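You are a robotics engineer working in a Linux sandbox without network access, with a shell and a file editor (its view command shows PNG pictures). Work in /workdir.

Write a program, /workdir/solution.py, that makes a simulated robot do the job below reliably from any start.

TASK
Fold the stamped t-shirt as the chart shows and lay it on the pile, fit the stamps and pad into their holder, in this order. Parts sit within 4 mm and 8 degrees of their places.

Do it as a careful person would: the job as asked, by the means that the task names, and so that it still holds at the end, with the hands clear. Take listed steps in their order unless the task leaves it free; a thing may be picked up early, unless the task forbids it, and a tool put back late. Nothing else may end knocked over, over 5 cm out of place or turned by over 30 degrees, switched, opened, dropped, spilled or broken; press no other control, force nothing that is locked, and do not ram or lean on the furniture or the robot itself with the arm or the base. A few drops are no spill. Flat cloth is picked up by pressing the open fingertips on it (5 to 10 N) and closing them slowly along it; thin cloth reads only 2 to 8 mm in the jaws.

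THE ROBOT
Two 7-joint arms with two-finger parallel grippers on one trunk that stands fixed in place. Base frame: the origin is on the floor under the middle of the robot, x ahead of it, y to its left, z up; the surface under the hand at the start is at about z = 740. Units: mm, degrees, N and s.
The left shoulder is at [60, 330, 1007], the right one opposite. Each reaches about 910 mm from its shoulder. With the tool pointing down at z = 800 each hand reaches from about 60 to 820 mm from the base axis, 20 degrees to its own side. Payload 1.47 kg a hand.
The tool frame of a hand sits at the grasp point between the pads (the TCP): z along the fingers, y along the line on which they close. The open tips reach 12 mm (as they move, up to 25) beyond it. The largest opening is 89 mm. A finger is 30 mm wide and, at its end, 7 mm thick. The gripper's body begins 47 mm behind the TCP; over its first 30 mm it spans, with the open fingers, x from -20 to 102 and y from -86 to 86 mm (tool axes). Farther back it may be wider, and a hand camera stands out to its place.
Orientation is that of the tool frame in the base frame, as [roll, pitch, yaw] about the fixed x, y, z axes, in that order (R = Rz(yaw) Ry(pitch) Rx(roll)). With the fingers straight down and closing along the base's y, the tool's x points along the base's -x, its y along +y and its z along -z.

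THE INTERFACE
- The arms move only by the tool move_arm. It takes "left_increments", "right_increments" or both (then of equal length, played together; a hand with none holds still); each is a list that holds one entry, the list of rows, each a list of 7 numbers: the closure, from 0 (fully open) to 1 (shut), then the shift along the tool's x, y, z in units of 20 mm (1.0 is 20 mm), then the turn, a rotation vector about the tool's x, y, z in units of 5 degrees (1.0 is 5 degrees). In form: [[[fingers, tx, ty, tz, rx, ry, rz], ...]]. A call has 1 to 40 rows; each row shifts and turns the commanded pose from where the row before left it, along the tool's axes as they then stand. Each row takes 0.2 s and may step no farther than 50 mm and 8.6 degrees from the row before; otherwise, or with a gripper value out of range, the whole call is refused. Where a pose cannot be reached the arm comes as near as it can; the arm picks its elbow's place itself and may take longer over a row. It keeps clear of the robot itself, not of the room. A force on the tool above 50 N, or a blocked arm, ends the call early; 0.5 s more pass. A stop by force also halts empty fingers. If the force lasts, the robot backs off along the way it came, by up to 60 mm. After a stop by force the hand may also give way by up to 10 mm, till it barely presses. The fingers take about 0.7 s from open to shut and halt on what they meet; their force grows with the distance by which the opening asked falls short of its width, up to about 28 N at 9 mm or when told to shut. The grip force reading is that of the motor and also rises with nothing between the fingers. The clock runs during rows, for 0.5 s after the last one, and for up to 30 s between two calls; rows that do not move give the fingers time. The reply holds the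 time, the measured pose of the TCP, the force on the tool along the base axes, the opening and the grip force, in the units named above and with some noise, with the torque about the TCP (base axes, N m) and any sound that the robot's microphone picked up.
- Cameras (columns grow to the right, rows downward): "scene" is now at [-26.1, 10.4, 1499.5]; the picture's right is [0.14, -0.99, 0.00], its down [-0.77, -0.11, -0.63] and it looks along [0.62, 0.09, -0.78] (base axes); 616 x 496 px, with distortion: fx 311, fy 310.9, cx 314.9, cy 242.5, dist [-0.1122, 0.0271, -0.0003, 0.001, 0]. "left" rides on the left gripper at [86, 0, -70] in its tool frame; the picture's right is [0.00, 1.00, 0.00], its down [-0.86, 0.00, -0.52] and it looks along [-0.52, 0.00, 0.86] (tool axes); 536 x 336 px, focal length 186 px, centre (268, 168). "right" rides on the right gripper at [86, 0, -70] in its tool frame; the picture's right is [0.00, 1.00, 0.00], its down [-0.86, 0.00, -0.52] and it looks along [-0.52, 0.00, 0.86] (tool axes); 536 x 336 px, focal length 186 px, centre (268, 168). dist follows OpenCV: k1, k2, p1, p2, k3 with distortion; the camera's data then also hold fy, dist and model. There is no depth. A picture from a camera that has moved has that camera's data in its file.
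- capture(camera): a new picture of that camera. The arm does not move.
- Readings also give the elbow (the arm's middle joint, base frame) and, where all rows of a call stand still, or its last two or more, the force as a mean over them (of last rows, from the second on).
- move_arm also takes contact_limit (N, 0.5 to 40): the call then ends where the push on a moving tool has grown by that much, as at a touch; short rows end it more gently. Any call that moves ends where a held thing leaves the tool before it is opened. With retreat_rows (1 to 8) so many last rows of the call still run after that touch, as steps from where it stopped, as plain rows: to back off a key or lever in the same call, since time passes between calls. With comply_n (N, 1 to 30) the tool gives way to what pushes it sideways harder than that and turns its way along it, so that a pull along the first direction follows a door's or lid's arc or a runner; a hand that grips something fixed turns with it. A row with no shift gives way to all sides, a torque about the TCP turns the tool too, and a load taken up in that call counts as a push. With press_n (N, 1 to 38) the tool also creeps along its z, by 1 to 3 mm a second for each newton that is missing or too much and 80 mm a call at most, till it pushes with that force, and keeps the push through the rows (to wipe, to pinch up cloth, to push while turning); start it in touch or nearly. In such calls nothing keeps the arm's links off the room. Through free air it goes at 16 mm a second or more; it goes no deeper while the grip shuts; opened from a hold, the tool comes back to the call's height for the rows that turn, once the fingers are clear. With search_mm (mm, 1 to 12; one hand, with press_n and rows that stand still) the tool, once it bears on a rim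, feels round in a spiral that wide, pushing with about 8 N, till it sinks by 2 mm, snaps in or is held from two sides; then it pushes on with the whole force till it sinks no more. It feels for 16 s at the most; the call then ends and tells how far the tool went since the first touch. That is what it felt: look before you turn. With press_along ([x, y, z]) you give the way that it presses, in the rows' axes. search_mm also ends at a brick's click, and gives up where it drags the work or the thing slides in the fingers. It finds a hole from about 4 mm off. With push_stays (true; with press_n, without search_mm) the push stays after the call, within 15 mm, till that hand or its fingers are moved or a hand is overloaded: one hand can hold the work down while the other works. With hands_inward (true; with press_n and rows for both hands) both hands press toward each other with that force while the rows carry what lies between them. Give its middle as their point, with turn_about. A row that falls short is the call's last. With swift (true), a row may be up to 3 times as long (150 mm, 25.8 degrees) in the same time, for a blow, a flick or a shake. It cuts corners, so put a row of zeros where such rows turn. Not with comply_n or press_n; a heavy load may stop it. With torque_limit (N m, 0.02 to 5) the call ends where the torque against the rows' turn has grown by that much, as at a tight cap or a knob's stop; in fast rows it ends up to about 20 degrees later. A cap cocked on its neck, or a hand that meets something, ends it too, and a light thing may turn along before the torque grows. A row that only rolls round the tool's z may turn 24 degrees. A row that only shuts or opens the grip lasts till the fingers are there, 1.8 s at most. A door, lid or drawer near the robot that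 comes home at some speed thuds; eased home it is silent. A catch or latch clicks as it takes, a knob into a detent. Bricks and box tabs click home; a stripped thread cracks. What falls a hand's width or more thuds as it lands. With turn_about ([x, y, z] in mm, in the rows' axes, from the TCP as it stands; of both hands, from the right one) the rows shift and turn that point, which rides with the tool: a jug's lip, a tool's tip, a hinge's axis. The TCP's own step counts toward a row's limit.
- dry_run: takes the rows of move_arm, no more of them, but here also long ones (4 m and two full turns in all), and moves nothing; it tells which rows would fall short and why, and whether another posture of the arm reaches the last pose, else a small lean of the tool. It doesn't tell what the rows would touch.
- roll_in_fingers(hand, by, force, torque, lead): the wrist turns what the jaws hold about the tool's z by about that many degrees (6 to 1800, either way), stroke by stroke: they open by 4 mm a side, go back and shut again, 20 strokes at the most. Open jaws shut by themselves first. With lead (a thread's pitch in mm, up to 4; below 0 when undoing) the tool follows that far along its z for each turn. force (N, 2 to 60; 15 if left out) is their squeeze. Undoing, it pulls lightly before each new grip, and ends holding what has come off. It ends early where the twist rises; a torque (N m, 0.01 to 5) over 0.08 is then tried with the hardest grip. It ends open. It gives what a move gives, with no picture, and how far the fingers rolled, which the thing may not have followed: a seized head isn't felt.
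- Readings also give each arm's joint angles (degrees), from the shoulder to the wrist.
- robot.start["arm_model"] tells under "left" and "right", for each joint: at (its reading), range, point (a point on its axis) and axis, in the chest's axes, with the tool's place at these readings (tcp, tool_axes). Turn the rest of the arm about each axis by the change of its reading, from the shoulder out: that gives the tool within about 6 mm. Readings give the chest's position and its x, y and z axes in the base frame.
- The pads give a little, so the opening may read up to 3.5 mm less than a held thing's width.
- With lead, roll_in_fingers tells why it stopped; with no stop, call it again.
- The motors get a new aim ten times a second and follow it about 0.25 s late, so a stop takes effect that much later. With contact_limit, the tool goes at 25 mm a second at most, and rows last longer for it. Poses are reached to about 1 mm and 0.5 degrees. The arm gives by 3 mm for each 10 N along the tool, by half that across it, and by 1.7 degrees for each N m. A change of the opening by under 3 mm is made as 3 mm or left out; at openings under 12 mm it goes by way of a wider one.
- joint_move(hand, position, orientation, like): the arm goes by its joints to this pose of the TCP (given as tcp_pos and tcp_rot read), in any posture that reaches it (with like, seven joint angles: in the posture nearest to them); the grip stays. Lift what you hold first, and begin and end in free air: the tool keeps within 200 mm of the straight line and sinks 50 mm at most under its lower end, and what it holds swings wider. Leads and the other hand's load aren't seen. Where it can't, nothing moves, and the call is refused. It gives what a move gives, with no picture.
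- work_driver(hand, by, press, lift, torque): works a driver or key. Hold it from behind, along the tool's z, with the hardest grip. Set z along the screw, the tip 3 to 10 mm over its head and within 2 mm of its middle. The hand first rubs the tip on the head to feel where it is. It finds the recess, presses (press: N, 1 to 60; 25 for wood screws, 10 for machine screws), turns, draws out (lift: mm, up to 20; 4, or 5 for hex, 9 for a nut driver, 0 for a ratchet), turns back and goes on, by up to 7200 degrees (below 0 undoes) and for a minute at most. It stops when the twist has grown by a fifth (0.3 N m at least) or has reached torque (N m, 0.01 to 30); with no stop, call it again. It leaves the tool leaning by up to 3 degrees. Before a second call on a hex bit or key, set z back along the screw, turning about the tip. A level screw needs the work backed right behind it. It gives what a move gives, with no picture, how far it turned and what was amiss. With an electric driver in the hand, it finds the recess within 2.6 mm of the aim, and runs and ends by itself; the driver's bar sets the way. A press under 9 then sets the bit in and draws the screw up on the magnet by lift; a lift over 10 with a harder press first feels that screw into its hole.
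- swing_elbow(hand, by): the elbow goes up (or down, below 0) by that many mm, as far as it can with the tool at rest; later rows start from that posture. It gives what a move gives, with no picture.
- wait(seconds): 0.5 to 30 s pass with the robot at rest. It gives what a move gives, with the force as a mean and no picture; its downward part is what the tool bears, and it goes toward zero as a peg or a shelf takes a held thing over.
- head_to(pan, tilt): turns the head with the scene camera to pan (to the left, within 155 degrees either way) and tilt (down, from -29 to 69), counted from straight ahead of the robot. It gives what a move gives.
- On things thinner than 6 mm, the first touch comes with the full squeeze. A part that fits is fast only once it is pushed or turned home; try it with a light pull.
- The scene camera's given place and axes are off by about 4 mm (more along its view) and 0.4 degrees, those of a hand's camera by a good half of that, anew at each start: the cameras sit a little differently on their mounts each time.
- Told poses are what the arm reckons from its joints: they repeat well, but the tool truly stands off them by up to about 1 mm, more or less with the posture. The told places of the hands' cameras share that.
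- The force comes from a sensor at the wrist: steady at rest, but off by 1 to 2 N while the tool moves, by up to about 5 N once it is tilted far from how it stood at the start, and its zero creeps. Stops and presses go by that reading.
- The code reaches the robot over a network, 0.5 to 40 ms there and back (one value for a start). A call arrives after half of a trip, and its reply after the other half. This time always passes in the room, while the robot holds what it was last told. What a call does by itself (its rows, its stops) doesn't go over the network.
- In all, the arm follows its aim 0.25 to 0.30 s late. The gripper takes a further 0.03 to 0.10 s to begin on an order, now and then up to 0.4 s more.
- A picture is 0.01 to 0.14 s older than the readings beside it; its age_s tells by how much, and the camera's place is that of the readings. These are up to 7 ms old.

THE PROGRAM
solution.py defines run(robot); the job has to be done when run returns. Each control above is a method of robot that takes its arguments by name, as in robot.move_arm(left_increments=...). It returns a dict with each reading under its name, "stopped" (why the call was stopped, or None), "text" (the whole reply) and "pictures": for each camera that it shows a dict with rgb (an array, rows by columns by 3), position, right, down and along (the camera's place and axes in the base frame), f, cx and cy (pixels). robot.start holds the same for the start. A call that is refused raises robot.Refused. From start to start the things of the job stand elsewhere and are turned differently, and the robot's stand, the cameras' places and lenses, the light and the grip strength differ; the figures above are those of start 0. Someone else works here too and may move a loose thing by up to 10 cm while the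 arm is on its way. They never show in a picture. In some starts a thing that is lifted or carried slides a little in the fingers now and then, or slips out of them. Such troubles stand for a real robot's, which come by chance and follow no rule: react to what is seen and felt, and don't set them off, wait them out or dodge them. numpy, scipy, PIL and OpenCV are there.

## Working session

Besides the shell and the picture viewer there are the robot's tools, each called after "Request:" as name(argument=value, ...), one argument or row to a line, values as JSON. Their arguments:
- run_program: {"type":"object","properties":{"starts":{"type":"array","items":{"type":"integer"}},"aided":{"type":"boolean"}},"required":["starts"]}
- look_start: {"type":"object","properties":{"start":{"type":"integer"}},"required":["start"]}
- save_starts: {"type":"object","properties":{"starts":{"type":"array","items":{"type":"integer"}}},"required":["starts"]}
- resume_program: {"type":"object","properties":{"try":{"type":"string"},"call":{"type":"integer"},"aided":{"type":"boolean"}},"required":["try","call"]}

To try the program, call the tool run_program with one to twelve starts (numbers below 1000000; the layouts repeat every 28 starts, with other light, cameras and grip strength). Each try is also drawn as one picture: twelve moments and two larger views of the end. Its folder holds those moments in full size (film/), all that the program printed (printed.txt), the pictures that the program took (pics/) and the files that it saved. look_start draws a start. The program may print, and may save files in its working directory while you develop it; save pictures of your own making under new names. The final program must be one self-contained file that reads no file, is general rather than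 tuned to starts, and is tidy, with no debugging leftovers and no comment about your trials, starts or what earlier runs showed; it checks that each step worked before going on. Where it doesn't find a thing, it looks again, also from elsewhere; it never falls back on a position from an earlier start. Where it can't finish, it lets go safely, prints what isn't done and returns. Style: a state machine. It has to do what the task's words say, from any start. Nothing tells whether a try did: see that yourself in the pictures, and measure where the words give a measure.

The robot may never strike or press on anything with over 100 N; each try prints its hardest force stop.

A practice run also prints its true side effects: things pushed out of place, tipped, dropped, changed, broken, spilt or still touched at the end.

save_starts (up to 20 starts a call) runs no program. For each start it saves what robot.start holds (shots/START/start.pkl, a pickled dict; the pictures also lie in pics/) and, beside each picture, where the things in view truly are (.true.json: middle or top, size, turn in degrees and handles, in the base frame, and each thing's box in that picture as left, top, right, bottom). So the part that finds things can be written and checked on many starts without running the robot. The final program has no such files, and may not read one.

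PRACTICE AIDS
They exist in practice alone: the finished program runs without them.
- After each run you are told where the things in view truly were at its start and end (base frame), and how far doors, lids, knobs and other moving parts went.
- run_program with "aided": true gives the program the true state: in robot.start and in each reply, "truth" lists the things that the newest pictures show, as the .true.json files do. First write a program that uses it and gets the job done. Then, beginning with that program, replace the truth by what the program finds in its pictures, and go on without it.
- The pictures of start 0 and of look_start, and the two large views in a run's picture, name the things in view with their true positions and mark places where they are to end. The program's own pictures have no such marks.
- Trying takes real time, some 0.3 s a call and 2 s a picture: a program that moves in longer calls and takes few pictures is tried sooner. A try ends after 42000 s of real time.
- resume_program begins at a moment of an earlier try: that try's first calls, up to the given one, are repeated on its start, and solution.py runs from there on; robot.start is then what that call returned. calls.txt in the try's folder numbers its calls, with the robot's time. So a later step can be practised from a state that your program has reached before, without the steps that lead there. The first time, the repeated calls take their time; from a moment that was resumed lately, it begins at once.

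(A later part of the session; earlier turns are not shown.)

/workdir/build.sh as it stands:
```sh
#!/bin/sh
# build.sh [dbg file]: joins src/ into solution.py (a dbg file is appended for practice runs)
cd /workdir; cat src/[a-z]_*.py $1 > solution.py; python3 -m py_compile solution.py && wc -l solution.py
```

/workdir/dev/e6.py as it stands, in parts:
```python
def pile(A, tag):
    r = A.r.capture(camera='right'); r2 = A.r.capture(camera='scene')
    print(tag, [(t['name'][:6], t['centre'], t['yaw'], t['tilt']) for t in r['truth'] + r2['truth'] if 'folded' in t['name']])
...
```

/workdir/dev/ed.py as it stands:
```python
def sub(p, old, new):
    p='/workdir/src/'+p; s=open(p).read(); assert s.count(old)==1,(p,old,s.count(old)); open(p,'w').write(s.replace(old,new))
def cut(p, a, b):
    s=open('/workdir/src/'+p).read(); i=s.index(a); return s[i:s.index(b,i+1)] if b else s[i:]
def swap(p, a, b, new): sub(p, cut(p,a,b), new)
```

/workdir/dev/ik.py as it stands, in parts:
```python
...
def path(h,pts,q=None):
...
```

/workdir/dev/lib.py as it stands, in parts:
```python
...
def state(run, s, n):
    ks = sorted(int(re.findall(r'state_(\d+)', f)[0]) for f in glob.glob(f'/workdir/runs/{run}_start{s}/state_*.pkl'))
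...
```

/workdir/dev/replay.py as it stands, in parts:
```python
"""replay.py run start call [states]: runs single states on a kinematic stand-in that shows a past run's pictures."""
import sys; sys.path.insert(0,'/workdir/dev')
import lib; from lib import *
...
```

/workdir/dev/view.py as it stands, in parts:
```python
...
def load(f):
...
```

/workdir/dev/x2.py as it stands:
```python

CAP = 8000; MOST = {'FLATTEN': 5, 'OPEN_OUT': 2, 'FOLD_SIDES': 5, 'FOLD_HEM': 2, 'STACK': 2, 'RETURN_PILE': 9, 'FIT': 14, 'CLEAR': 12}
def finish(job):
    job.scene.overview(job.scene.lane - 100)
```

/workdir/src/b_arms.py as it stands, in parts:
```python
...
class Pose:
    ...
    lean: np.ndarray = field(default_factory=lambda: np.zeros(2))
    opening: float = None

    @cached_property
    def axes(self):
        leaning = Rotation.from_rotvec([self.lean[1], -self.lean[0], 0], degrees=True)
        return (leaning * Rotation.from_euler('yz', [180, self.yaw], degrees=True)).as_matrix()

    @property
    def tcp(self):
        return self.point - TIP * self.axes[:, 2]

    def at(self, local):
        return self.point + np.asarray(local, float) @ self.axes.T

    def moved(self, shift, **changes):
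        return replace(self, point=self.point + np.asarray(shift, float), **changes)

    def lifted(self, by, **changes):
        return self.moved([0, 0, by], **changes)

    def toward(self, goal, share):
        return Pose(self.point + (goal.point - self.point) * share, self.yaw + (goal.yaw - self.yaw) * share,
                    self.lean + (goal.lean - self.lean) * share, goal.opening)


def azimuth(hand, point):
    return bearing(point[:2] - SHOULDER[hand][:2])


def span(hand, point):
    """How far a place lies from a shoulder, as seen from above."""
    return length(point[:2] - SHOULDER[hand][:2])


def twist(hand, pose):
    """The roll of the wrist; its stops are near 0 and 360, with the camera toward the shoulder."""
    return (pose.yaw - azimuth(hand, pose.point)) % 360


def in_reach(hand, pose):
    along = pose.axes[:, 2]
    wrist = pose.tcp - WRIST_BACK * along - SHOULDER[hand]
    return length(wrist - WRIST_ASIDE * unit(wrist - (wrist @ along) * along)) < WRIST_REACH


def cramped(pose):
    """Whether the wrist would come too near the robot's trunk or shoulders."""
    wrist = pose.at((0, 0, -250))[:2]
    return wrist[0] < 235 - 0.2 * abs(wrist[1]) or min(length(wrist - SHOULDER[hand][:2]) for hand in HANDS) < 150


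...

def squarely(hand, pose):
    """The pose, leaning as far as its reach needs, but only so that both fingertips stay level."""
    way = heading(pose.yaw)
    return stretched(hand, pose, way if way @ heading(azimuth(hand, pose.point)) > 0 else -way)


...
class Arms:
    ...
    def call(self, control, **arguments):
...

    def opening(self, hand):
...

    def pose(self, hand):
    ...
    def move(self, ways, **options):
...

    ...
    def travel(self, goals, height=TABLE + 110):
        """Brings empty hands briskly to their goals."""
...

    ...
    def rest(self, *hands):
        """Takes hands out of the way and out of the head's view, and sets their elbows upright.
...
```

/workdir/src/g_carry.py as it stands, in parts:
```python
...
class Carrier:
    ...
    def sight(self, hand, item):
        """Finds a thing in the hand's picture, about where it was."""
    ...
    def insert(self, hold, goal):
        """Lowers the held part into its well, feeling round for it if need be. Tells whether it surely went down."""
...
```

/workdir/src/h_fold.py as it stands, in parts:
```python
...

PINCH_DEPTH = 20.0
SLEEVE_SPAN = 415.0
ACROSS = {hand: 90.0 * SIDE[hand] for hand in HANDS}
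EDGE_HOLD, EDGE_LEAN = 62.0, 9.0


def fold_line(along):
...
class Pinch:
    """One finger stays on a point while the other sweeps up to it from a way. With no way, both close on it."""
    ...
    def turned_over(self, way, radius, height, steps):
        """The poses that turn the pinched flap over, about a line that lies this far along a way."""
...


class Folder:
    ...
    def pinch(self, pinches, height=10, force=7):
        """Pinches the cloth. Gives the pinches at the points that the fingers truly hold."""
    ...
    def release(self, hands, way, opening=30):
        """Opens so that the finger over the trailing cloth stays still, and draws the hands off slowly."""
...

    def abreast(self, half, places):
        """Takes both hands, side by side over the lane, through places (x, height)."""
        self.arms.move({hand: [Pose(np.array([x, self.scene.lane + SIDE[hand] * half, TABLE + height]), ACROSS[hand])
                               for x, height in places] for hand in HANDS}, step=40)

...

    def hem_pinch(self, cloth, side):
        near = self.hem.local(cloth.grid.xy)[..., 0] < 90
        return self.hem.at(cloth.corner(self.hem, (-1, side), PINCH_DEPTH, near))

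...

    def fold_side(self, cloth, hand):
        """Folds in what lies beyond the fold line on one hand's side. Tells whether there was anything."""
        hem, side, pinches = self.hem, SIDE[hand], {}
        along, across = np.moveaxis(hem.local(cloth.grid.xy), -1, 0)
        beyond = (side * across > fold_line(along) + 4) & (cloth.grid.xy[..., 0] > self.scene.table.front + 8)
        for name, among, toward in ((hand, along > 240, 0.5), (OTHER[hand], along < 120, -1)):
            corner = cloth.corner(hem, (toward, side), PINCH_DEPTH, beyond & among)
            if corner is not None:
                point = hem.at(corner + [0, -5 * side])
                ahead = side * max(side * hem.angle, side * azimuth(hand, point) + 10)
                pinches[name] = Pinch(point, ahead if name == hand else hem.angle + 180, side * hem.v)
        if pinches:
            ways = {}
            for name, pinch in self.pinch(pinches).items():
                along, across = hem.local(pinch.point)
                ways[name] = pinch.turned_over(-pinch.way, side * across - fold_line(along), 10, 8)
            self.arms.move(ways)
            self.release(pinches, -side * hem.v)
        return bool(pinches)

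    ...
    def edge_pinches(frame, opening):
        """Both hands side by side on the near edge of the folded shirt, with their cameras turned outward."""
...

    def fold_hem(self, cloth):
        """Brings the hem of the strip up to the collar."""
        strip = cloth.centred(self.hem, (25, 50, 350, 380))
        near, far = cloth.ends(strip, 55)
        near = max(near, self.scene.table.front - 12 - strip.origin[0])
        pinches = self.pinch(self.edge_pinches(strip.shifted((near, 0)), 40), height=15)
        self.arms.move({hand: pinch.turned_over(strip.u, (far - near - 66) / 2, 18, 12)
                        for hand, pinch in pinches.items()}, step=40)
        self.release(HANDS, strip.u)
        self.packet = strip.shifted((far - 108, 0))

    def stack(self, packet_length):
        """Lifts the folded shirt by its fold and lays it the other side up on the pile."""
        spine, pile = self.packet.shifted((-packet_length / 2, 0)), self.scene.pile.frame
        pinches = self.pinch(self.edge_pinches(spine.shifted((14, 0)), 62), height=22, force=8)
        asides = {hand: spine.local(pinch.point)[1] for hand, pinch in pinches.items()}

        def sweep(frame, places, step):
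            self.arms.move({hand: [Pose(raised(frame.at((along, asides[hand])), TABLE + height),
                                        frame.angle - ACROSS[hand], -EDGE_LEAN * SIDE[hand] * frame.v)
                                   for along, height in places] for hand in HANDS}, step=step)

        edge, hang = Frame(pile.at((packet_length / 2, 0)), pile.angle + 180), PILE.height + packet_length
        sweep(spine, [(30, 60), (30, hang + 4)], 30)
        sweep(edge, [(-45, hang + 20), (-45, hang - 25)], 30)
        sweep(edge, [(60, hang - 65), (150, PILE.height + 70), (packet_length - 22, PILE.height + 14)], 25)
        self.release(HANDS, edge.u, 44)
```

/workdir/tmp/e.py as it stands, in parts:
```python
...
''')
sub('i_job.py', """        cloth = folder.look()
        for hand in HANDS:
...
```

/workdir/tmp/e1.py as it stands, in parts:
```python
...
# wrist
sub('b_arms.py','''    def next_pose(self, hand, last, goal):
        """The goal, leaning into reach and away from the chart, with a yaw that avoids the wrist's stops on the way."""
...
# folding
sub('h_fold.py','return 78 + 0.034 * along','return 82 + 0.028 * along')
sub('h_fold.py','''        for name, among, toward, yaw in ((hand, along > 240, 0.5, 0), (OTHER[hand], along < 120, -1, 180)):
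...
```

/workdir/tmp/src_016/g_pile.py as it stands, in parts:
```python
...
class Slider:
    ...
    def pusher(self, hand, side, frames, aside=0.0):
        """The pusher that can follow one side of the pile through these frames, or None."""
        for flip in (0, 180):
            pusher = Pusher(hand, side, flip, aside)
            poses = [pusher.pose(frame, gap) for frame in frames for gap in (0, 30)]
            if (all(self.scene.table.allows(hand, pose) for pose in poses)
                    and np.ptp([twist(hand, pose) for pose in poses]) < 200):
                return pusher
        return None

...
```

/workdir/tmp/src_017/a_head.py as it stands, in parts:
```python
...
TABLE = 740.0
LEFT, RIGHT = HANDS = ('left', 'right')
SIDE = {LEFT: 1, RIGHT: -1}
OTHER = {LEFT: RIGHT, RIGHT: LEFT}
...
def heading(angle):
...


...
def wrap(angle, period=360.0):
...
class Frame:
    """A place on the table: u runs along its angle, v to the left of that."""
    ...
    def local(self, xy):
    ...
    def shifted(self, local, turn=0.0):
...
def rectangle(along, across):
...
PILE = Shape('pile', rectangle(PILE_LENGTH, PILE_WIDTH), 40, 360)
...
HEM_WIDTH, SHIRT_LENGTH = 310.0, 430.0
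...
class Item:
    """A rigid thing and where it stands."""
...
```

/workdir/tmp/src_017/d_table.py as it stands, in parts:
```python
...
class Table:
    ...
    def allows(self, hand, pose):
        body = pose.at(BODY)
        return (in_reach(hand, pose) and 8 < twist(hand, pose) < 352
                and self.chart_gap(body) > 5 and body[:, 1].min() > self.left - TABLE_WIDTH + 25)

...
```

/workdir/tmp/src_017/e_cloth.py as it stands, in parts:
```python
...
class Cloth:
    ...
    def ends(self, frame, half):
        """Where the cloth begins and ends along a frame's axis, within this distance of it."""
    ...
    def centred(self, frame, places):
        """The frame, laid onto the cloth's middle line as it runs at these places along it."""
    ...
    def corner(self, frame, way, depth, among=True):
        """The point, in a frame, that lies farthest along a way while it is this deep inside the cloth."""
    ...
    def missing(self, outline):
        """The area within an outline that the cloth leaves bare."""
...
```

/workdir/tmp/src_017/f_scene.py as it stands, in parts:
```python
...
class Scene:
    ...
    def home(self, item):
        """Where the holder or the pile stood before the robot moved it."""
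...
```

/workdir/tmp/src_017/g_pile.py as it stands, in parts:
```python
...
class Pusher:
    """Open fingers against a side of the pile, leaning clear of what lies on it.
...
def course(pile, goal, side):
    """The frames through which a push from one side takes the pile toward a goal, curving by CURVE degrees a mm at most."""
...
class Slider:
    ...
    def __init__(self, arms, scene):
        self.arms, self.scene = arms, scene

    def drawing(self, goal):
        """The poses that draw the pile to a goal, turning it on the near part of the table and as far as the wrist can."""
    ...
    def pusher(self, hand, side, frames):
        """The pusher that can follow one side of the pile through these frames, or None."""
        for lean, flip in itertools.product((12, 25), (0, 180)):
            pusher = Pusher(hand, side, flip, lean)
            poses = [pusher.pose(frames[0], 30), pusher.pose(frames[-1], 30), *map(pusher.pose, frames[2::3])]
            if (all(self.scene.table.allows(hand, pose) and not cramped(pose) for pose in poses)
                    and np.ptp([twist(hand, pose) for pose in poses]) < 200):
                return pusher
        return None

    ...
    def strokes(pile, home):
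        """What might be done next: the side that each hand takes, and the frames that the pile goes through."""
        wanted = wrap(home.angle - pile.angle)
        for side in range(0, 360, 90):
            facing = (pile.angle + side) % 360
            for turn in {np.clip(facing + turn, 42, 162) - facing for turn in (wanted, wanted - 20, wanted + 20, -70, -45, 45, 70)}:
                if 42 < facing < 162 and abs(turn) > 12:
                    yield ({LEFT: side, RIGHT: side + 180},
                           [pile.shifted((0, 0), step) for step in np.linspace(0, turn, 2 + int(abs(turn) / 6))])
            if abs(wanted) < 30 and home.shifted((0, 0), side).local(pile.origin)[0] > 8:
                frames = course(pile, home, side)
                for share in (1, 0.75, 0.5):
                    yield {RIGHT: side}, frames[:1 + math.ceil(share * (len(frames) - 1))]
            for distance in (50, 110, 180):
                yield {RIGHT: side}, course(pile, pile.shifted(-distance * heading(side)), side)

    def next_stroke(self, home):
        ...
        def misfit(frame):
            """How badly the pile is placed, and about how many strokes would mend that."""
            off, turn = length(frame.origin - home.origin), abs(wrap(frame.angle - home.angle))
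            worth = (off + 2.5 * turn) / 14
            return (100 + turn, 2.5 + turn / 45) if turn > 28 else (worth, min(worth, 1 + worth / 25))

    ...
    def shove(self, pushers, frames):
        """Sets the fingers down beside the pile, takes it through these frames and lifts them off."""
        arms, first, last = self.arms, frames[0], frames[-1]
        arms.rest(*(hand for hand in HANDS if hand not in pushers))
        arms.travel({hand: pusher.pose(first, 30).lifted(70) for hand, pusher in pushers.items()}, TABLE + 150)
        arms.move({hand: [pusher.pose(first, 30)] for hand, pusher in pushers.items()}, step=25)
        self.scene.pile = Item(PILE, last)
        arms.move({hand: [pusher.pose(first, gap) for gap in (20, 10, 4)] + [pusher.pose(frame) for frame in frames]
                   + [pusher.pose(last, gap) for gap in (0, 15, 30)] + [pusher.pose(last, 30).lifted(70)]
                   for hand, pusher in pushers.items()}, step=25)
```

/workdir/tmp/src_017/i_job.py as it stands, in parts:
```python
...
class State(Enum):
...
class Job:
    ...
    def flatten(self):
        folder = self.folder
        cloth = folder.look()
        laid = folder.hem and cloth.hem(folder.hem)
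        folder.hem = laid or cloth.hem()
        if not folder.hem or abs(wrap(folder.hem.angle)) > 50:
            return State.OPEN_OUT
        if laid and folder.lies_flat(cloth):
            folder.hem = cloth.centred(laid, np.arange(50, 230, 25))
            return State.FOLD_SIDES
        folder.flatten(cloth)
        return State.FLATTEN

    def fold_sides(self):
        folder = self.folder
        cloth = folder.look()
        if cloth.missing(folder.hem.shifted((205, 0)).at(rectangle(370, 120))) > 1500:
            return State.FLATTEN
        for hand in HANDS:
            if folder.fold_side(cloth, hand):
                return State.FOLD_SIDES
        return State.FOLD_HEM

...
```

```bash
cd /workdir
cat > tmp/e2.py <<'E'
import sys; sys.path.insert(0,'/workdir/dev')
from ed import *
swap('b_arms.py','def cramped(pose):','def squarely','''def cramped(hand, pose):
    """Whether the wrist would come too near its shoulder."""
    return span(hand, pose.at((0, 0, -230))) < 210


def stretched(hand, pose, way=None):
    """The pose, leaning as far as it needs to be in reach: along the arm, or else along the given way."""
    way = heading(azimuth(hand, pose.point)) if way is None else way
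    way = -way if span(hand, pose.point) < 400 and cramped(hand, pose) else way
    for angle in range(0, 60, 2):
        leaning = replace(pose, lean=pose.lean + angle * way)
        if in_reach(hand, leaning) and (angle > 22 or not cramped(hand, leaning)):
            break
    return leaning


''')
sub('g_pile.py','not cramped(pose) for pose in poses)','not cramped(hand, pose) for pose in poses)')
sub('g_pile.py','''        self.arms, self.scene = arms, scene
''','''        self.arms, self.scene = arms, scene
        self.failed = []
''')
sub('g_pile.py','''            pusher = Pusher(hand, side, flip, lean)
''','''            pusher = Pusher(hand, side, flip, lean)
            if any(pusher == other and frames[0].near(frame, 30, 12) for other, frame in self.failed):
                continue
''')
swap('g_pile.py','        arms.rest(*(hand for hand in HANDS if hand not in pushers))',None,'''        arms.rest(*(hand for hand in HANDS if hand not in pushers))
        try:
            arms.travel({hand: pusher.pose(first, 30).lifted(70) for hand, pusher in pushers.items()}, TABLE + 150)
            arms.move({hand: [pusher.pose(first, 30)] for hand, pusher in pushers.items()}, step=25)
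            self.scene.pile = Item(PILE, last)
            arms.move({hand: [pusher.pose(first, gap) for gap in (20, 10, 4)] + [pusher.pose(frame) for frame in frames]
                       + [pusher.pose(last, gap) for gap in (0, 15, 30)] + [pusher.pose(last, 30).lifted(70)]
                       for hand, pusher in pushers.items()}, step=25)
        except Trouble:
            self.failed += [(pusher, first) for pusher in pushers.values()]
            raise

''')
sub('h_fold.py','''    def abreast(self, half, places):''','''    def abreast(self, half, places, step=40):''')
sub('h_fold.py','for x, height in places] for hand in HANDS}, step=40)','for x, height in places] for hand in HANDS}, step=step)')
swap('h_fold.py','    def hem_pinch(self','    def fold_side(self','''    @property
    def hidden(self):
        """How much of the shirt hangs over the table's edge, or nearly so."""
        return max(self.scene.table.front + 5 - self.hem.origin[0], 0)

    def on_table(self, cloth):
        return cloth.grid.xy[..., 0] > self.scene.table.front + 14

    def find_hem(self, cloth):
        """Finds the hem, and tells whether it lies as it was laid. One that hangs over the edge is not judged by sight."""
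        laid = self.hem and cloth.hem(self.hem.shifted((0.7 * self.hidden, 0)))
        if laid and self.hidden > 15:
            laid = laid.shifted((self.hem.origin[0] - laid.origin[0], 0))
        self.hem = laid or cloth.hem()
        return bool(laid)

    def hem_pinch(self, cloth, side):
        near = (self.hem.local(cloth.grid.xy)[..., 0] < 90 + self.hidden) & self.on_table(cloth)
        return self.hem.at(cloth.corner(self.hem, (-1, side), PINCH_DEPTH, near) + [5, 0])

    def flatten(self, cloth):
        """Hangs the shirt from the corners of its hem, swings its collar out ahead and lays it along the lane."""
        hem, front, half = self.hem, self.scene.table.front, HEM_WIDTH / 2 - PINCH_DEPTH
        held = self.pinch({hand: Pinch(self.hem_pinch(cloth, SIDE[hand]), hem.angle + ACROSS[hand], -hem.u) for hand in HANDS})
        tail = max(np.mean([hem.local(pinch.point)[0] for pinch in held.values()]) - 30, 0)
        far = min(self.room - 15, 800, front + 442)
        self.abreast(half, [(front + 170, 160), (far - 140, 380 - tail), (far - 140, 465 - tail)])
        self.arms.call('wait', seconds=1.0)
        self.abreast(half, [(far - back, height - tail) for back, height in SWING]
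                     + [(far - 412 + tail, 20), (far - 425 + tail, 12)], step=49.5)
        self.release(HANDS, heading(180))
        self.hem = Frame(np.array([far - 437, self.scene.lane]))

    def uncovered(self, cloth, width):
        """The area that the shirt leaves bare where its body should lie."""
        start = self.hidden + 15
        return cloth.missing(self.hem.shifted(((start + 380) / 2, 0)).at(rectangle(380 - start, width)))

    def lies_flat(self, cloth, slack):
        """Whether the whole body lies open along the lane."""
        return (self.uncovered(cloth, HEM_WIDTH - 40) < 100 * slack and cloth.ends(self.hem, 65)[1] > SHIRT_LENGTH - slack
                and abs(self.hem.angle) < 15 and abs(self.hem.origin[1] - self.scene.lane) < 50)

''')
sub('h_fold.py','EDGE_HOLD, EDGE_LEAN = 62.0, 9.0\n','''EDGE_HOLD, EDGE_LEAN = 62.0, 9.0
SWING = ((94, 465), (47, 462), (0, 452), (35, 420), (58, 378), (88, 341))
''')
sub('h_fold.py','& (cloth.grid.xy[..., 0] > self.scene.table.front + 8)','& self.on_table(cloth)')
sub('h_fold.py','(OTHER[hand], along < 120, -1)','(OTHER[hand], along < 120 + self.hidden / 2, -1)')
swap('h_fold.py','        strip = cloth.centred(self.hem, (25','        self.release(HANDS, strip.u)','''        strip = cloth.centred(self.hem, (self.hidden + 25, self.hidden + 50, 340, 370))
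        near, far = cloth.ends(strip, 55)
        near = near if self.hidden < 15 else 0
        pinches = self.pinch(self.edge_pinches(strip.shifted((max(near, self.hidden - 15), 0)), 40), height=15)
        radius = (near + far) / 2 - 11 - np.mean([strip.local(pinch.point)[0] for pinch in pinches.values()])
        self.arms.move({hand: pinch.turned_over(strip.u, radius, 18, 12) for hand, pinch in pinches.items()}, step=40)
''')
sub('h_fold.py','''        pinches = self.pinch(self.edge_pinches(spine.shifted((14, 0)), 62), height=22, force=8)
''','''        pinches = self.pinch(self.edge_pinches(spine.shifted((14, 0)), 62), height=22, force=8)
        if min(self.arms.opening(hand) for hand in HANDS) < ALL_LAYERS:
            self.release(HANDS, -spine.u, 44)
            pinches = self.pinch(self.edge_pinches(spine.shifted((22, 0)), 70), height=22, force=10)
''')
sub('h_fold.py','PINCH_DEPTH = 20.0\n','PINCH_DEPTH = 20.0\nALL_LAYERS = 5.0\n')
swap('i_job.py','        laid = folder.hem and','        folder.flatten(cloth)','''        laid = folder.find_hem(cloth)
        if not folder.hem or abs(wrap(folder.hem.angle)) > 50:
            return State.OPEN_OUT
        if laid and folder.lies_flat(cloth, slack=10 + 9 * self.visits[State.FLATTEN]):
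            folder.hem = cloth.centred(folder.hem, np.linspace(folder.hidden + 40, 220, 8))
            return State.FOLD_SIDES
''')
sub('i_job.py','if cloth.missing(folder.hem.shifted((205, 0)).at(rectangle(370, 120))) > 1500:','if folder.uncovered(cloth, 120) > 2500:')
E
python3 tmp/e2.py; cat tmp/t12.py; V=3 python3 dev/replay.py 017 385 $(grep "== FLATTEN" runs/017_start385/log.txt | head -1 | awk '{print $4}') 2>&1 | cut -c1-260 | tail -22
```

```text
import sys; sys.path.insert(0,'/workdir/dev')
from lib import *
import types
L=pickle.load(open('/workdir/tmp/layouts.pkl','rb'))
for n,d in sorted(L.items()):
    t=d['table']; sc=S.Scene(None,None); sc.table=S.Table(t[0],t[1],t[2],S.Frame(*t[3]),t[4],None)
    home=S.Frame(*d['pile']); sc.pile=S.Item(S.PILE,home); sc.lane=sc.best_lane()
    st=S.Frame(np.array([max(t[0]+110,440),sc.lane-215]),180.0)
    sl=S.Slider(None,sc); out=[]
    try:
        ps=sl.drawing(st); gap=min(sc.table.chart_gap(S.raised(S.Frame(p.point[:2],home.angle+p.yaw-ps[0].yaw).at(S.PILE.outline),740)) for a,b in zip(ps,ps[1:]) for s in np.linspace(0,1,12) for p in [a.toward(b,s)])
        out.append(f'draw{ps[-1].yaw-ps[0].yaw:.0f} gap{gap:.0f}')
    except S.Trouble as e: out.append(str(e))
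    sc.pile=S.Item(S.PILE,st)
    def shove(p,f): out.append(f"{'+'.join(f'{x.hand[0]}{x.side%360}' +'f'*(x.flip>0)+'L'*(x.lean>20) for x in p.values())}>{f[-1].origin[0]:.0f},{f[-1].origin[1]:.0f},{S.wrap(f[-1].angle):.0f}"); sc.pile=S.Item(S.PILE,f[-1].shifted((0,0),-4*np.sign(f[-1].angle-f[0].angle)*(len(p)>1)))
    tm=0
    for k in range(9):
        t0=time.time(); s=sl.next_stroke(home); tm=max(tm,time.time()-t0)
        if not s: break
        shove(*s)
    p=sc.pile.frame
    print(n,'lane',round(sc.lane),'room',round(sc.table.room_for_shirt(sc.lane)-t[0]),st.origin.round(),*out,'ERR',round(S.length(p.origin-home.origin)),round(S.wrap(p.angle-home.angle)),round(tm,1))
4 travel<pinch<flatten<flatten 12 l[272, 129, 834] o40.0 r[312, -123, 842] o40.0 
      l [272, 129, 10, 0]
      r [312, -123, 10, 0]
5 pinch<flatten<flatten 2 l[272, 129, 774] o40.0 r[312, -123, 774] o40.0 
      l [272, 129, 10, 0] [272, 129, 10, 0] [284, 131, 10, 0] [289, 131, 10, 0]
      r [312, -123, 10, 0] [312, -123, 10, 0] [324, -122, 10, 0] [329, -121, 10, 0]
6 pinch<flatten<flatten 10 l[289, 131, 774] o4 r[329, -121, 774] o4 
      l [340, 164, 100, 0] [389, 185, 191, 0] [434, 185, 286, 0] [479, 185, 380, 0] [479, 185, 465, 0]
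      r [356, -99, 100, 0] [389, -85, 191, 0] [434, -85, 286, 0] [479, -85, 380, 0] [479, -85, 465, 0]
7 abreast<flatten<flatten 15 l[479, 185, 1229] o4 r[479, -85, 1229] o4 
8 flatten<flatten wait 
      l [525, 185, 465, 0] [602, 185, 436, 5] [531, 185, 341, 0] [434, 185, 245, 1] [337, 185, 148, 1] [240, 185, 52, 2]
      r [525, -85, 465, 4] [602, -85, 436, 11] [531, -85, 341, 0] [434, -85, 245, 0] [337, -85, 148, 0] [240, -85, 52, 0]
9 abreast<flatten<flatten 16 l[240, 184, 816] o4 r[240, -85, 816] o4 
      l [194, 185, 12, 4]
      r [194, -85, 12, 0]
10 abreast<flatten<flatten 2 l[195, 184, 776] o4 r[194, -85, 776] o4 
      l [188, 185, 12, 6] [179, 185, 12, 6] [182, 182, 62, 6]
      r [188, -85, 12, 0] [179, -85, 12, 0] [179, -85, 62, 0]
11 release<flatten<flatten 7 l[183, 181, 826] o30.0 r[179, -85, 826] o30.0 
== FLATTEN -> State.FLATTEN 0.2
```

```bash
cd /workdir && python3 - <<'E'
import sys; sys.path.insert(0,'/workdir/dev')
from ed import *
sub('d_table.py','return (in_reach(hand, pose) and 8 <','return (in_reach(hand, pose) and not cramped(hand, pose) and 8 <')
sub('g_pile.py','''            if (all(self.scene.table.allows(hand, pose) and not cramped(hand, pose) for pose in poses)''','''            if (all(self.scene.table.allows(hand, pose) for pose in poses)''')
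E
cat tmp/t14.py; python3 - <<'E'
import sys; sys.path.insert(0,'/workdir/dev')
from lib import *
L=pickle.load(open('/workdir/tmp/layouts.pkl','rb')); print(sorted(L)); print(L[0])
for d in glob.glob('/workdir/runs/017_start*'):
    s=int(d.split('start')[1]); st=state('017',s,45)
    L[s%28]=dict(table=st['table'][:5],pile=st['pile'][1:3])
pickle.dump(L,open('/workdir/tmp/layouts.pkl','wb')); print(sorted(L))
E
sed -i 's/t\[0\]+110/t[0]+115/' tmp/t12.py; python3 tmp/t12.py | cut -c1-230
```

```text
import sys; sys.path.insert(0,'/workdir/dev')
from lib import *
import collections
out={}
for f in sorted(glob.glob('/workdir/runs/01[234]_start*/')):
    run,s=re.findall(r'(\d+)_start(\d+)',f)[0]
    try: d=state(run,s,60)
    except Exception as e: continue
    if not d['table'] or not d['lane']: continue
    t=d['table']; T=S.Table(t[0],t[1],t[2],S.Frame(*t[3]),t[4],None)
    out[int(s)%28]=dict(table=t[:5],lane=d['lane'],pile=(d['pile'][1],d['pile'][2]))
for n in range(28):
    if n in out: continue
    fs=[f for f in glob.glob('/workdir/runs/011_start*/') if int(re.findall(r'start(\d+)',f)[0])%28==n]
    print('missing',n,fs)
for n,d in sorted(out.items()):
    t=d['table']; T=S.Table(t[0],t[1],t[2],S.Frame(*t[3]),t[4],None)
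    print(n,'front',round(t[0]),'left',round(t[1]),'lane',round(d['lane']),'chart',T.chart.origin.round(),round(T.chart.angle),'room',[round(T.room_ahead(d['lane'],h)-t[0]) for h in (70,160,275)],'pile',d['pile'][0].round(),round(S.wrap(d['pile'][1])))
pickle.dump(out,open('/workdir/tmp/layouts.pkl','wb'))
[0, 1, 2, 3, 4, 5, 7, 12, 14, 15, 18, 20, 21, 24, 26, 27]
{'table': (np.float64(352.0), np.float64(596.0), np.float64(-784.0), (array([ 850., -130.]), -1.8476102659945894), 432.19349806249977), 'lane': np.float64(11.94713067366456), 'pile': (array([ 529.35697321, -399.65699168]), np.float64(-20.71486194119226))}
[0, 1, 2, 3, 4, 5, 7, 8, 9, 12, 14, 15, 18, 19, 20, 21, 23, 24, 26, 27]
0 lane 10 room 499 [ 463. -205.] draw-166 gap167 l270f+r90>463,-205,-108 l180f+r0>463,-205,-20 r180>583,-256,-20 r90>531,-400,-20 ERR 0 0 0.0
1 lane 0 room 514 [ 440. -215.] draw169 gap86 l270+r90>440,-215,132 l0f+r180>440,-215,42 l90f+r270>440,-215,1 r90>483,-475,17 ERR 0 0 0.0
2 lane -60 room 451 [ 471. -275.] draw181 gap134 l270f+r90>471,-275,-110 l180f+r0>471,-275,-18 r180>603,-314,-10 r90>595,-531,5 r180>622,-529,5 ERR 0 0 0.0
3 lane 0 room 499 [ 519. -215.] draw169 gap156 l270f+r90>519,-215,-110 l180f+r0>519,-215,-18 l90+r270>519,-215,-3 r90>575,-651,17 ERR 1 0 0.0
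4 lane -79 room 560 [ 440. -294.] draw-182 gap135 l270f+r90>440,-294,-108 l180f+r0>440,-294,-18 r90>378,-633,-2 r90>384,-956,-4 r180>485,-963,-4 ERR 0 0 0.0
5 lane -60 room 469 [ 440. -275.] draw176 gap189 l270f+r90>440,-275,-110 l180f+r0>440,-275,-18 l90+r270>440,-275,10 r90>485,-508,10 r180>502,-505,10 ERR 0 0 0.0
7 lane -183 room 560 [ 467. -398.] draw-164 gap151 l270f+r90>467,-398,-108 l180fL+r0>467,-398,-22 r180>629,-476,-26 r90>489,-923,-22 r180>527,-939,-22 ERR 0 0 0.1
8 lane 0 room 458 [ 440. -215.] draw-160 gap48 l270f+r90f>440,-215,-108 l180f+r0f>440,-215,-18 r90>395,-337,-20 l180+r0f>395,-337,-46 r180>476,-411,-42 r90f>438,-456,-37 r180f>537,-518,-27 ERR 8 0 0.8
9 lane -60 room 490 [ 440. -275.] draw155 gap70 l270+r90>440,-275,132 l0f+r180>440,-275,42 r0>387,-324,40 r90>531,-548,31 ERR 9 0 0.0
12 lane 0 room 377 [ 440. -215.] draw171 gap109 l270f+r90>440,-215,132 l0f+r180>440,-215,42 l90f+r270>440,-215,1 r90>477,-533,15 r0>449,-540,15 ERR 0 0 0.1
14 lane -60 room 496 [ 440. -275.] draw177 gap103 l270f+r90>440,-275,-110 l180f+r0>440,-275,-18 l90+r270>440,-275,9 r90>484,-617,9 ERR 0 0 0.0
15 lane 0 room 423 [ 440. -215.] draw153 gap69 l270f+r90>440,-215,132 l0f+r180f>440,-215,53 r0>360,-316,46 r90>514,-514,33 r0f>479,-537,33 ERR 0 0 0.0
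18 lane -60 room 470 [ 440. -275.] draw157 gap201 l270+r90>440,-275,132 l0f+r180>440,-275,42 l90f+r270>440,-275,9 r90>539,-553,29 r0>527,-560,29 ERR 0 0 0.1
19 lane 0 room 414 [ 471. -215.] draw186 gap142 l270f+r90>471,-215,-110 l180f+r0>471,-215,-18 l90+r270>471,-215,0 r90>491,-635,0 ERR 0 0 0.0
20 lane 29 room 430 [ 440. -186.] draw159 gap75 l270f+r90>440,-186,132 l0f+r180f>440,-186,47 r0>326,-298,38 r90>388,-396,27 ERR 10 0 0.0
21 lane 50 room 430 [ 440. -165.] draw-166 gap38 l270f+r90f>440,-165,-108 r180>421,-211,-112 l180f+r0f>421,-211,-40 l90f+r270>421,-211,0 r90>369,-516,-20 ERR 50 0 0.6
23 lane -60 room 409 [ 440. -275.] draw-177 gap27 l270f+r90>440,-275,-108 l180f+r0>440,-275,-18 r180>540,-310,-16 r90>503,-509,-9 r180>591,-523,-9 ERR 0 0 0.1
24 lane -79 room 513 [ 440. -294.] draw155 gap65 l270f+r90>440,-294,-110 l180f+r0>440,-294,-18 r90>373,-461,-22 l90L+r270>373,-461,11 r90>490,-842,31 ERR 3 0 0.5
26 lane 0 room 453 [ 440. -215.] draw176 gap124 l270f+r90>440,-215,-110 l180f+r0f>440,-215,-18 l90+r270>440,-215,10 r90>458,-600,10 ERR 13 0 0.0
27 lane -60 room 468 [ 463. -275.] draw174 gap24 l270f+r90>463,-275,-110 l180f+r0>463,-275,-18 l90+r270>463,-275,-8 r90>506,-856,12 r180>698,-816,12 ERR 0 0 0.0
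```

```bash
cd /workdir && python3 - <<'E'
import sys; sys.path.insert(0,'/workdir/dev')
from ed import *
sub('g_pile.py','''                frames = course(pile, home, side)
                for share in (1, 0.75, 0.5):
                    yield {RIGHT: side}, frames[:1 + math.ceil(share * (len(frames) - 1))]
''','''                for share, turn in ((1, 0), (0.75, 0), (0.5, 0), (1, -12), (1, 12)):
                    frames = course(pile, home.shifted((0, 0), turn), side)
                    yield {RIGHT: side}, frames[:1 + math.ceil(share * (len(frames) - 1))]
''')
sub('g_pile.py','worth = (off + 2.5 * turn) / 14','worth = math.hypot(off, 1.8 * turn) / 12')
E
python3 tmp/t12.py | cut -c1-230 | awk '{print $1,$9,$10,$11,$12,$13,$14,$15,$16,$17,$18,$19,$20,$21,$22}'
```

```text
0 draw-166 gap167 l270f+r90>463,-205,-108 l180f+r0>463,-205,-20 r180>583,-256,-20 r90>531,-400,-20 ERR 0 0 0.1    Traceback (most recent call last):
  File "/workdir/tmp/t12.py", line 18, in <module>
    t0=time.time(); s=sl.next_stroke(home); tm=max(tm,time.time()-t0)
                      ~~~~~~~~~~~~~~^^^^^^
  File "src", line 1564, in next_stroke
  File "src", line 1538, in strokes
  File "src", line 1460, in course
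IndexError: index 1 is out of bounds for axis 0 with size 1
```

```bash
cd /workdir && python3 - <<'E'
import sys; sys.path.insert(0,'/workdir/dev')
from ed import *
swap('g_pile.py','            if abs(wanted) < 30 and home','            for distance in (50','''            for share, turn in ((1, 0), (0.75, 0), (0.5, 0), (1, -12), (1, 12)):
                if abs(wanted + turn) < 30 and home.shifted((0, 0), side + turn).local(pile.origin)[0] > 8:
                    frames = course(pile, home.shifted((0, 0), turn), side)
                    yield {RIGHT: side}, frames[:1 + math.ceil(share * (len(frames) - 1))]
''')
E
python3 tmp/t12.py | cut -c1-230 | awk '{$2=$3=$4=$5=$6=$7=$8=$9=$10=""; print}'
```

```text
0          l270f+r90>463,-205,-108 l180f+r0>463,-205,-20 r180>583,-256,-20 r90>531,-400,-20 ERR 0 0 0.1
1          l270+r90>440,-215,132 l0f+r180>440,-215,42 r0>373,-275,38 r90>480,-475,18 ERR 3 1 0.1
2          l270f+r90>471,-275,-110 l180f+r0>471,-275,-18 r180>603,-314,-10 r90>595,-531,5 r180>622,-529,5 ERR 0 0 0.1
3          l270f+r90>519,-215,-110 l180f+r0>519,-215,-18 l90+r270>519,-215,-3 r90>575,-651,17 ERR 1 0 0.1
4          l270f+r90>440,-294,-108 l180f+r0>440,-294,-18 r90>412,-973,8 r180>484,-967,1 ERR 4 6 0.0
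5          l270f+r90>440,-275,-110 l180f+r0>440,-275,-18 l90+r270>440,-275,10 r90>485,-508,10 r180>502,-505,10 ERR 0 0 0.0
7          l270f+r90>467,-398,-108 l180fL+r0>467,-398,-22 r180>629,-476,-26 r90>489,-923,-22 r180>527,-939,-22 ERR 0 0 0.2
8          l270f+r90f>440,-215,-108 l180f+r0f>440,-215,-46 r270>479,-183,-50 r90f>340,-298,-50 r180>542,-513,-38 ERR 15 -12 1.0
9          l270+r90>440,-275,132 l0f+r180>440,-275,42 r0>387,-324,40 r90>531,-548,31 ERR 9 0 0.1
12          l270f+r90>440,-215,132 l0f+r180>440,-215,42 r0f>331,-306,34 r90>441,-542,15 ERR 8 0 0.1
14          l270f+r90>440,-275,-110 l180f+r0>440,-275,-18 r90>376,-610,-3 r180>482,-608,6 ERR 9 -2 0.0
15          l270f+r90>440,-215,132 l0f+r180f>440,-215,53 r0>360,-316,46 r90>514,-514,33 r0f>479,-537,33 ERR 0 0 0.1
18          l270+r90>440,-275,132 l0f+r180>440,-275,42 l90f+r270>440,-275,9 r90>539,-553,29 r0>527,-560,29 ERR 0 0 0.1
19          l270f+r90>471,-215,-110 l180f+r0>471,-215,-18 r180>573,-256,-22 r90>491,-635,0 ERR 1 0 0.0
20          l270f+r90>440,-186,132 l0f+r180f>440,-186,47 r0>312,-319,39 r90L>371,-404,30 ERR 9 3 0.0
21          l270f+r90f>440,-165,-108 r180>421,-211,-112 l180f+r0f>421,-211,-20 l90+r270>421,-211,0 r90>413,-533,-8 ERR 4 12 0.7
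23          l270f+r90>440,-275,-108 l180f+r0>440,-275,-18 r90>391,-533,1 r180>588,-543,-9 r270>591,-523,-9 ERR 0 0 0.1
24          l270f+r90>440,-294,-110 l180f+r0>440,-294,-44 l180+r0>440,-294,-18 r90>373,-461,-22 l90L+r270>373,-461,11 r90>490,-842,31 ERR 3 0 0.5
26          l270f+r90>440,-215,-110 l180f+r0f>440,-215,-18 r90>374,-600,-2 r180>445,-599,4 ERR 4 -6 0.0
27          l270f+r90>463,-275,-110 l180f+r0>463,-275,-18 l90+r270>463,-275,12 r90>563,-815,-0 r180>692,-804,11 ERR 14 -1 0.0
```

```bash
cd /workdir && for s in 376 387 383; do for n in $(grep "^== [A-Z_]* call" runs/017_start$s/log.txt | awk '!(seen[$2]++>1) && $2!="SURVEY" {print $4}'); do python3 dev/replay.py 017 $s $n::8 2>&1 | grep -A8 "^==" | cut -c1-200 | grep -v '^$'; done; done 2>&1 | head -70
```

```text
== CLEAR -> the holder is not squarely in the fingers 0.4
== CLEAR -> the ink pad is not squarely in the fingers 0.9
== OPEN_OUT -> State.FLATTEN 0.2
== FLATTEN -> State.FLATTEN 0.1
== FLATTEN -> State.FLATTEN 0.1
== CLEAR -> the holder is not squarely in the fingers 0.3
== CLEAR -> the square stamp is not squarely in the fingers 0.9
== OPEN_OUT -> State.FLATTEN 0.2
== FLATTEN -> State.FLATTEN 0.1
== FLATTEN -> State.FLATTEN 0.1
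== FOLD_SIDES -> State.FOLD_SIDES 0.1
== FOLD_SIDES -> State.FOLD_SIDES 0.1
== FOLD_HEM -> State.FETCH_PILE 0.1
== FETCH_PILE -> State.FETCH_PILE 0.2
== FETCH_PILE -> State.STACK 0.2
== STACK -> State.INSPECT 0.1
== INSPECT -> State.RETURN_PILE 0.2
== RETURN_PILE -> State.RETURN_PILE 0.3
== RETURN_PILE -> State.RETURN_PILE 0.3
== CLEAR -> the holder is not squarely in the fingers 0.4
== CLEAR -> the square stamp is not squarely in the fingers 0.9
== OPEN_OUT -> State.FLATTEN 0.2
== FLATTEN -> State.FLATTEN 0.2
== FLATTEN -> State.FLATTEN 0.1
== FOLD_SIDES -> State.FOLD_SIDES 0.1
== FOLD_SIDES -> State.FOLD_SIDES 0.1
== FOLD_HEM -> State.FETCH_PILE 0.1
== FETCH_PILE -> State.FETCH_PILE 0.2
== FETCH_PILE -> State.STACK 0.2
== STACK -> State.INSPECT 0.1
== INSPECT -> State.RETURN_PILE 0.2
== RETURN_PILE -> State.RETURN_PILE 0.2
== RETURN_PILE -> State.RETURN_PILE 0.2
== RETURN_HOLDER -> the holder is not squarely in the fingers 0.3
== FIT -> the square stamp is not squarely in the fingers 1.2
== FIT -> the square stamp is not squarely in the fingers 1.3
== FIT -> the round stamp is not squarely in the fingers 1.1
== FEEL -> State.DONE 0.0
```

```bash
cd /workdir && cp -r src tmp/src_022 && ./build.sh "dev/log.py dev/x2.py"
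```

```text
2091 solution.py
```

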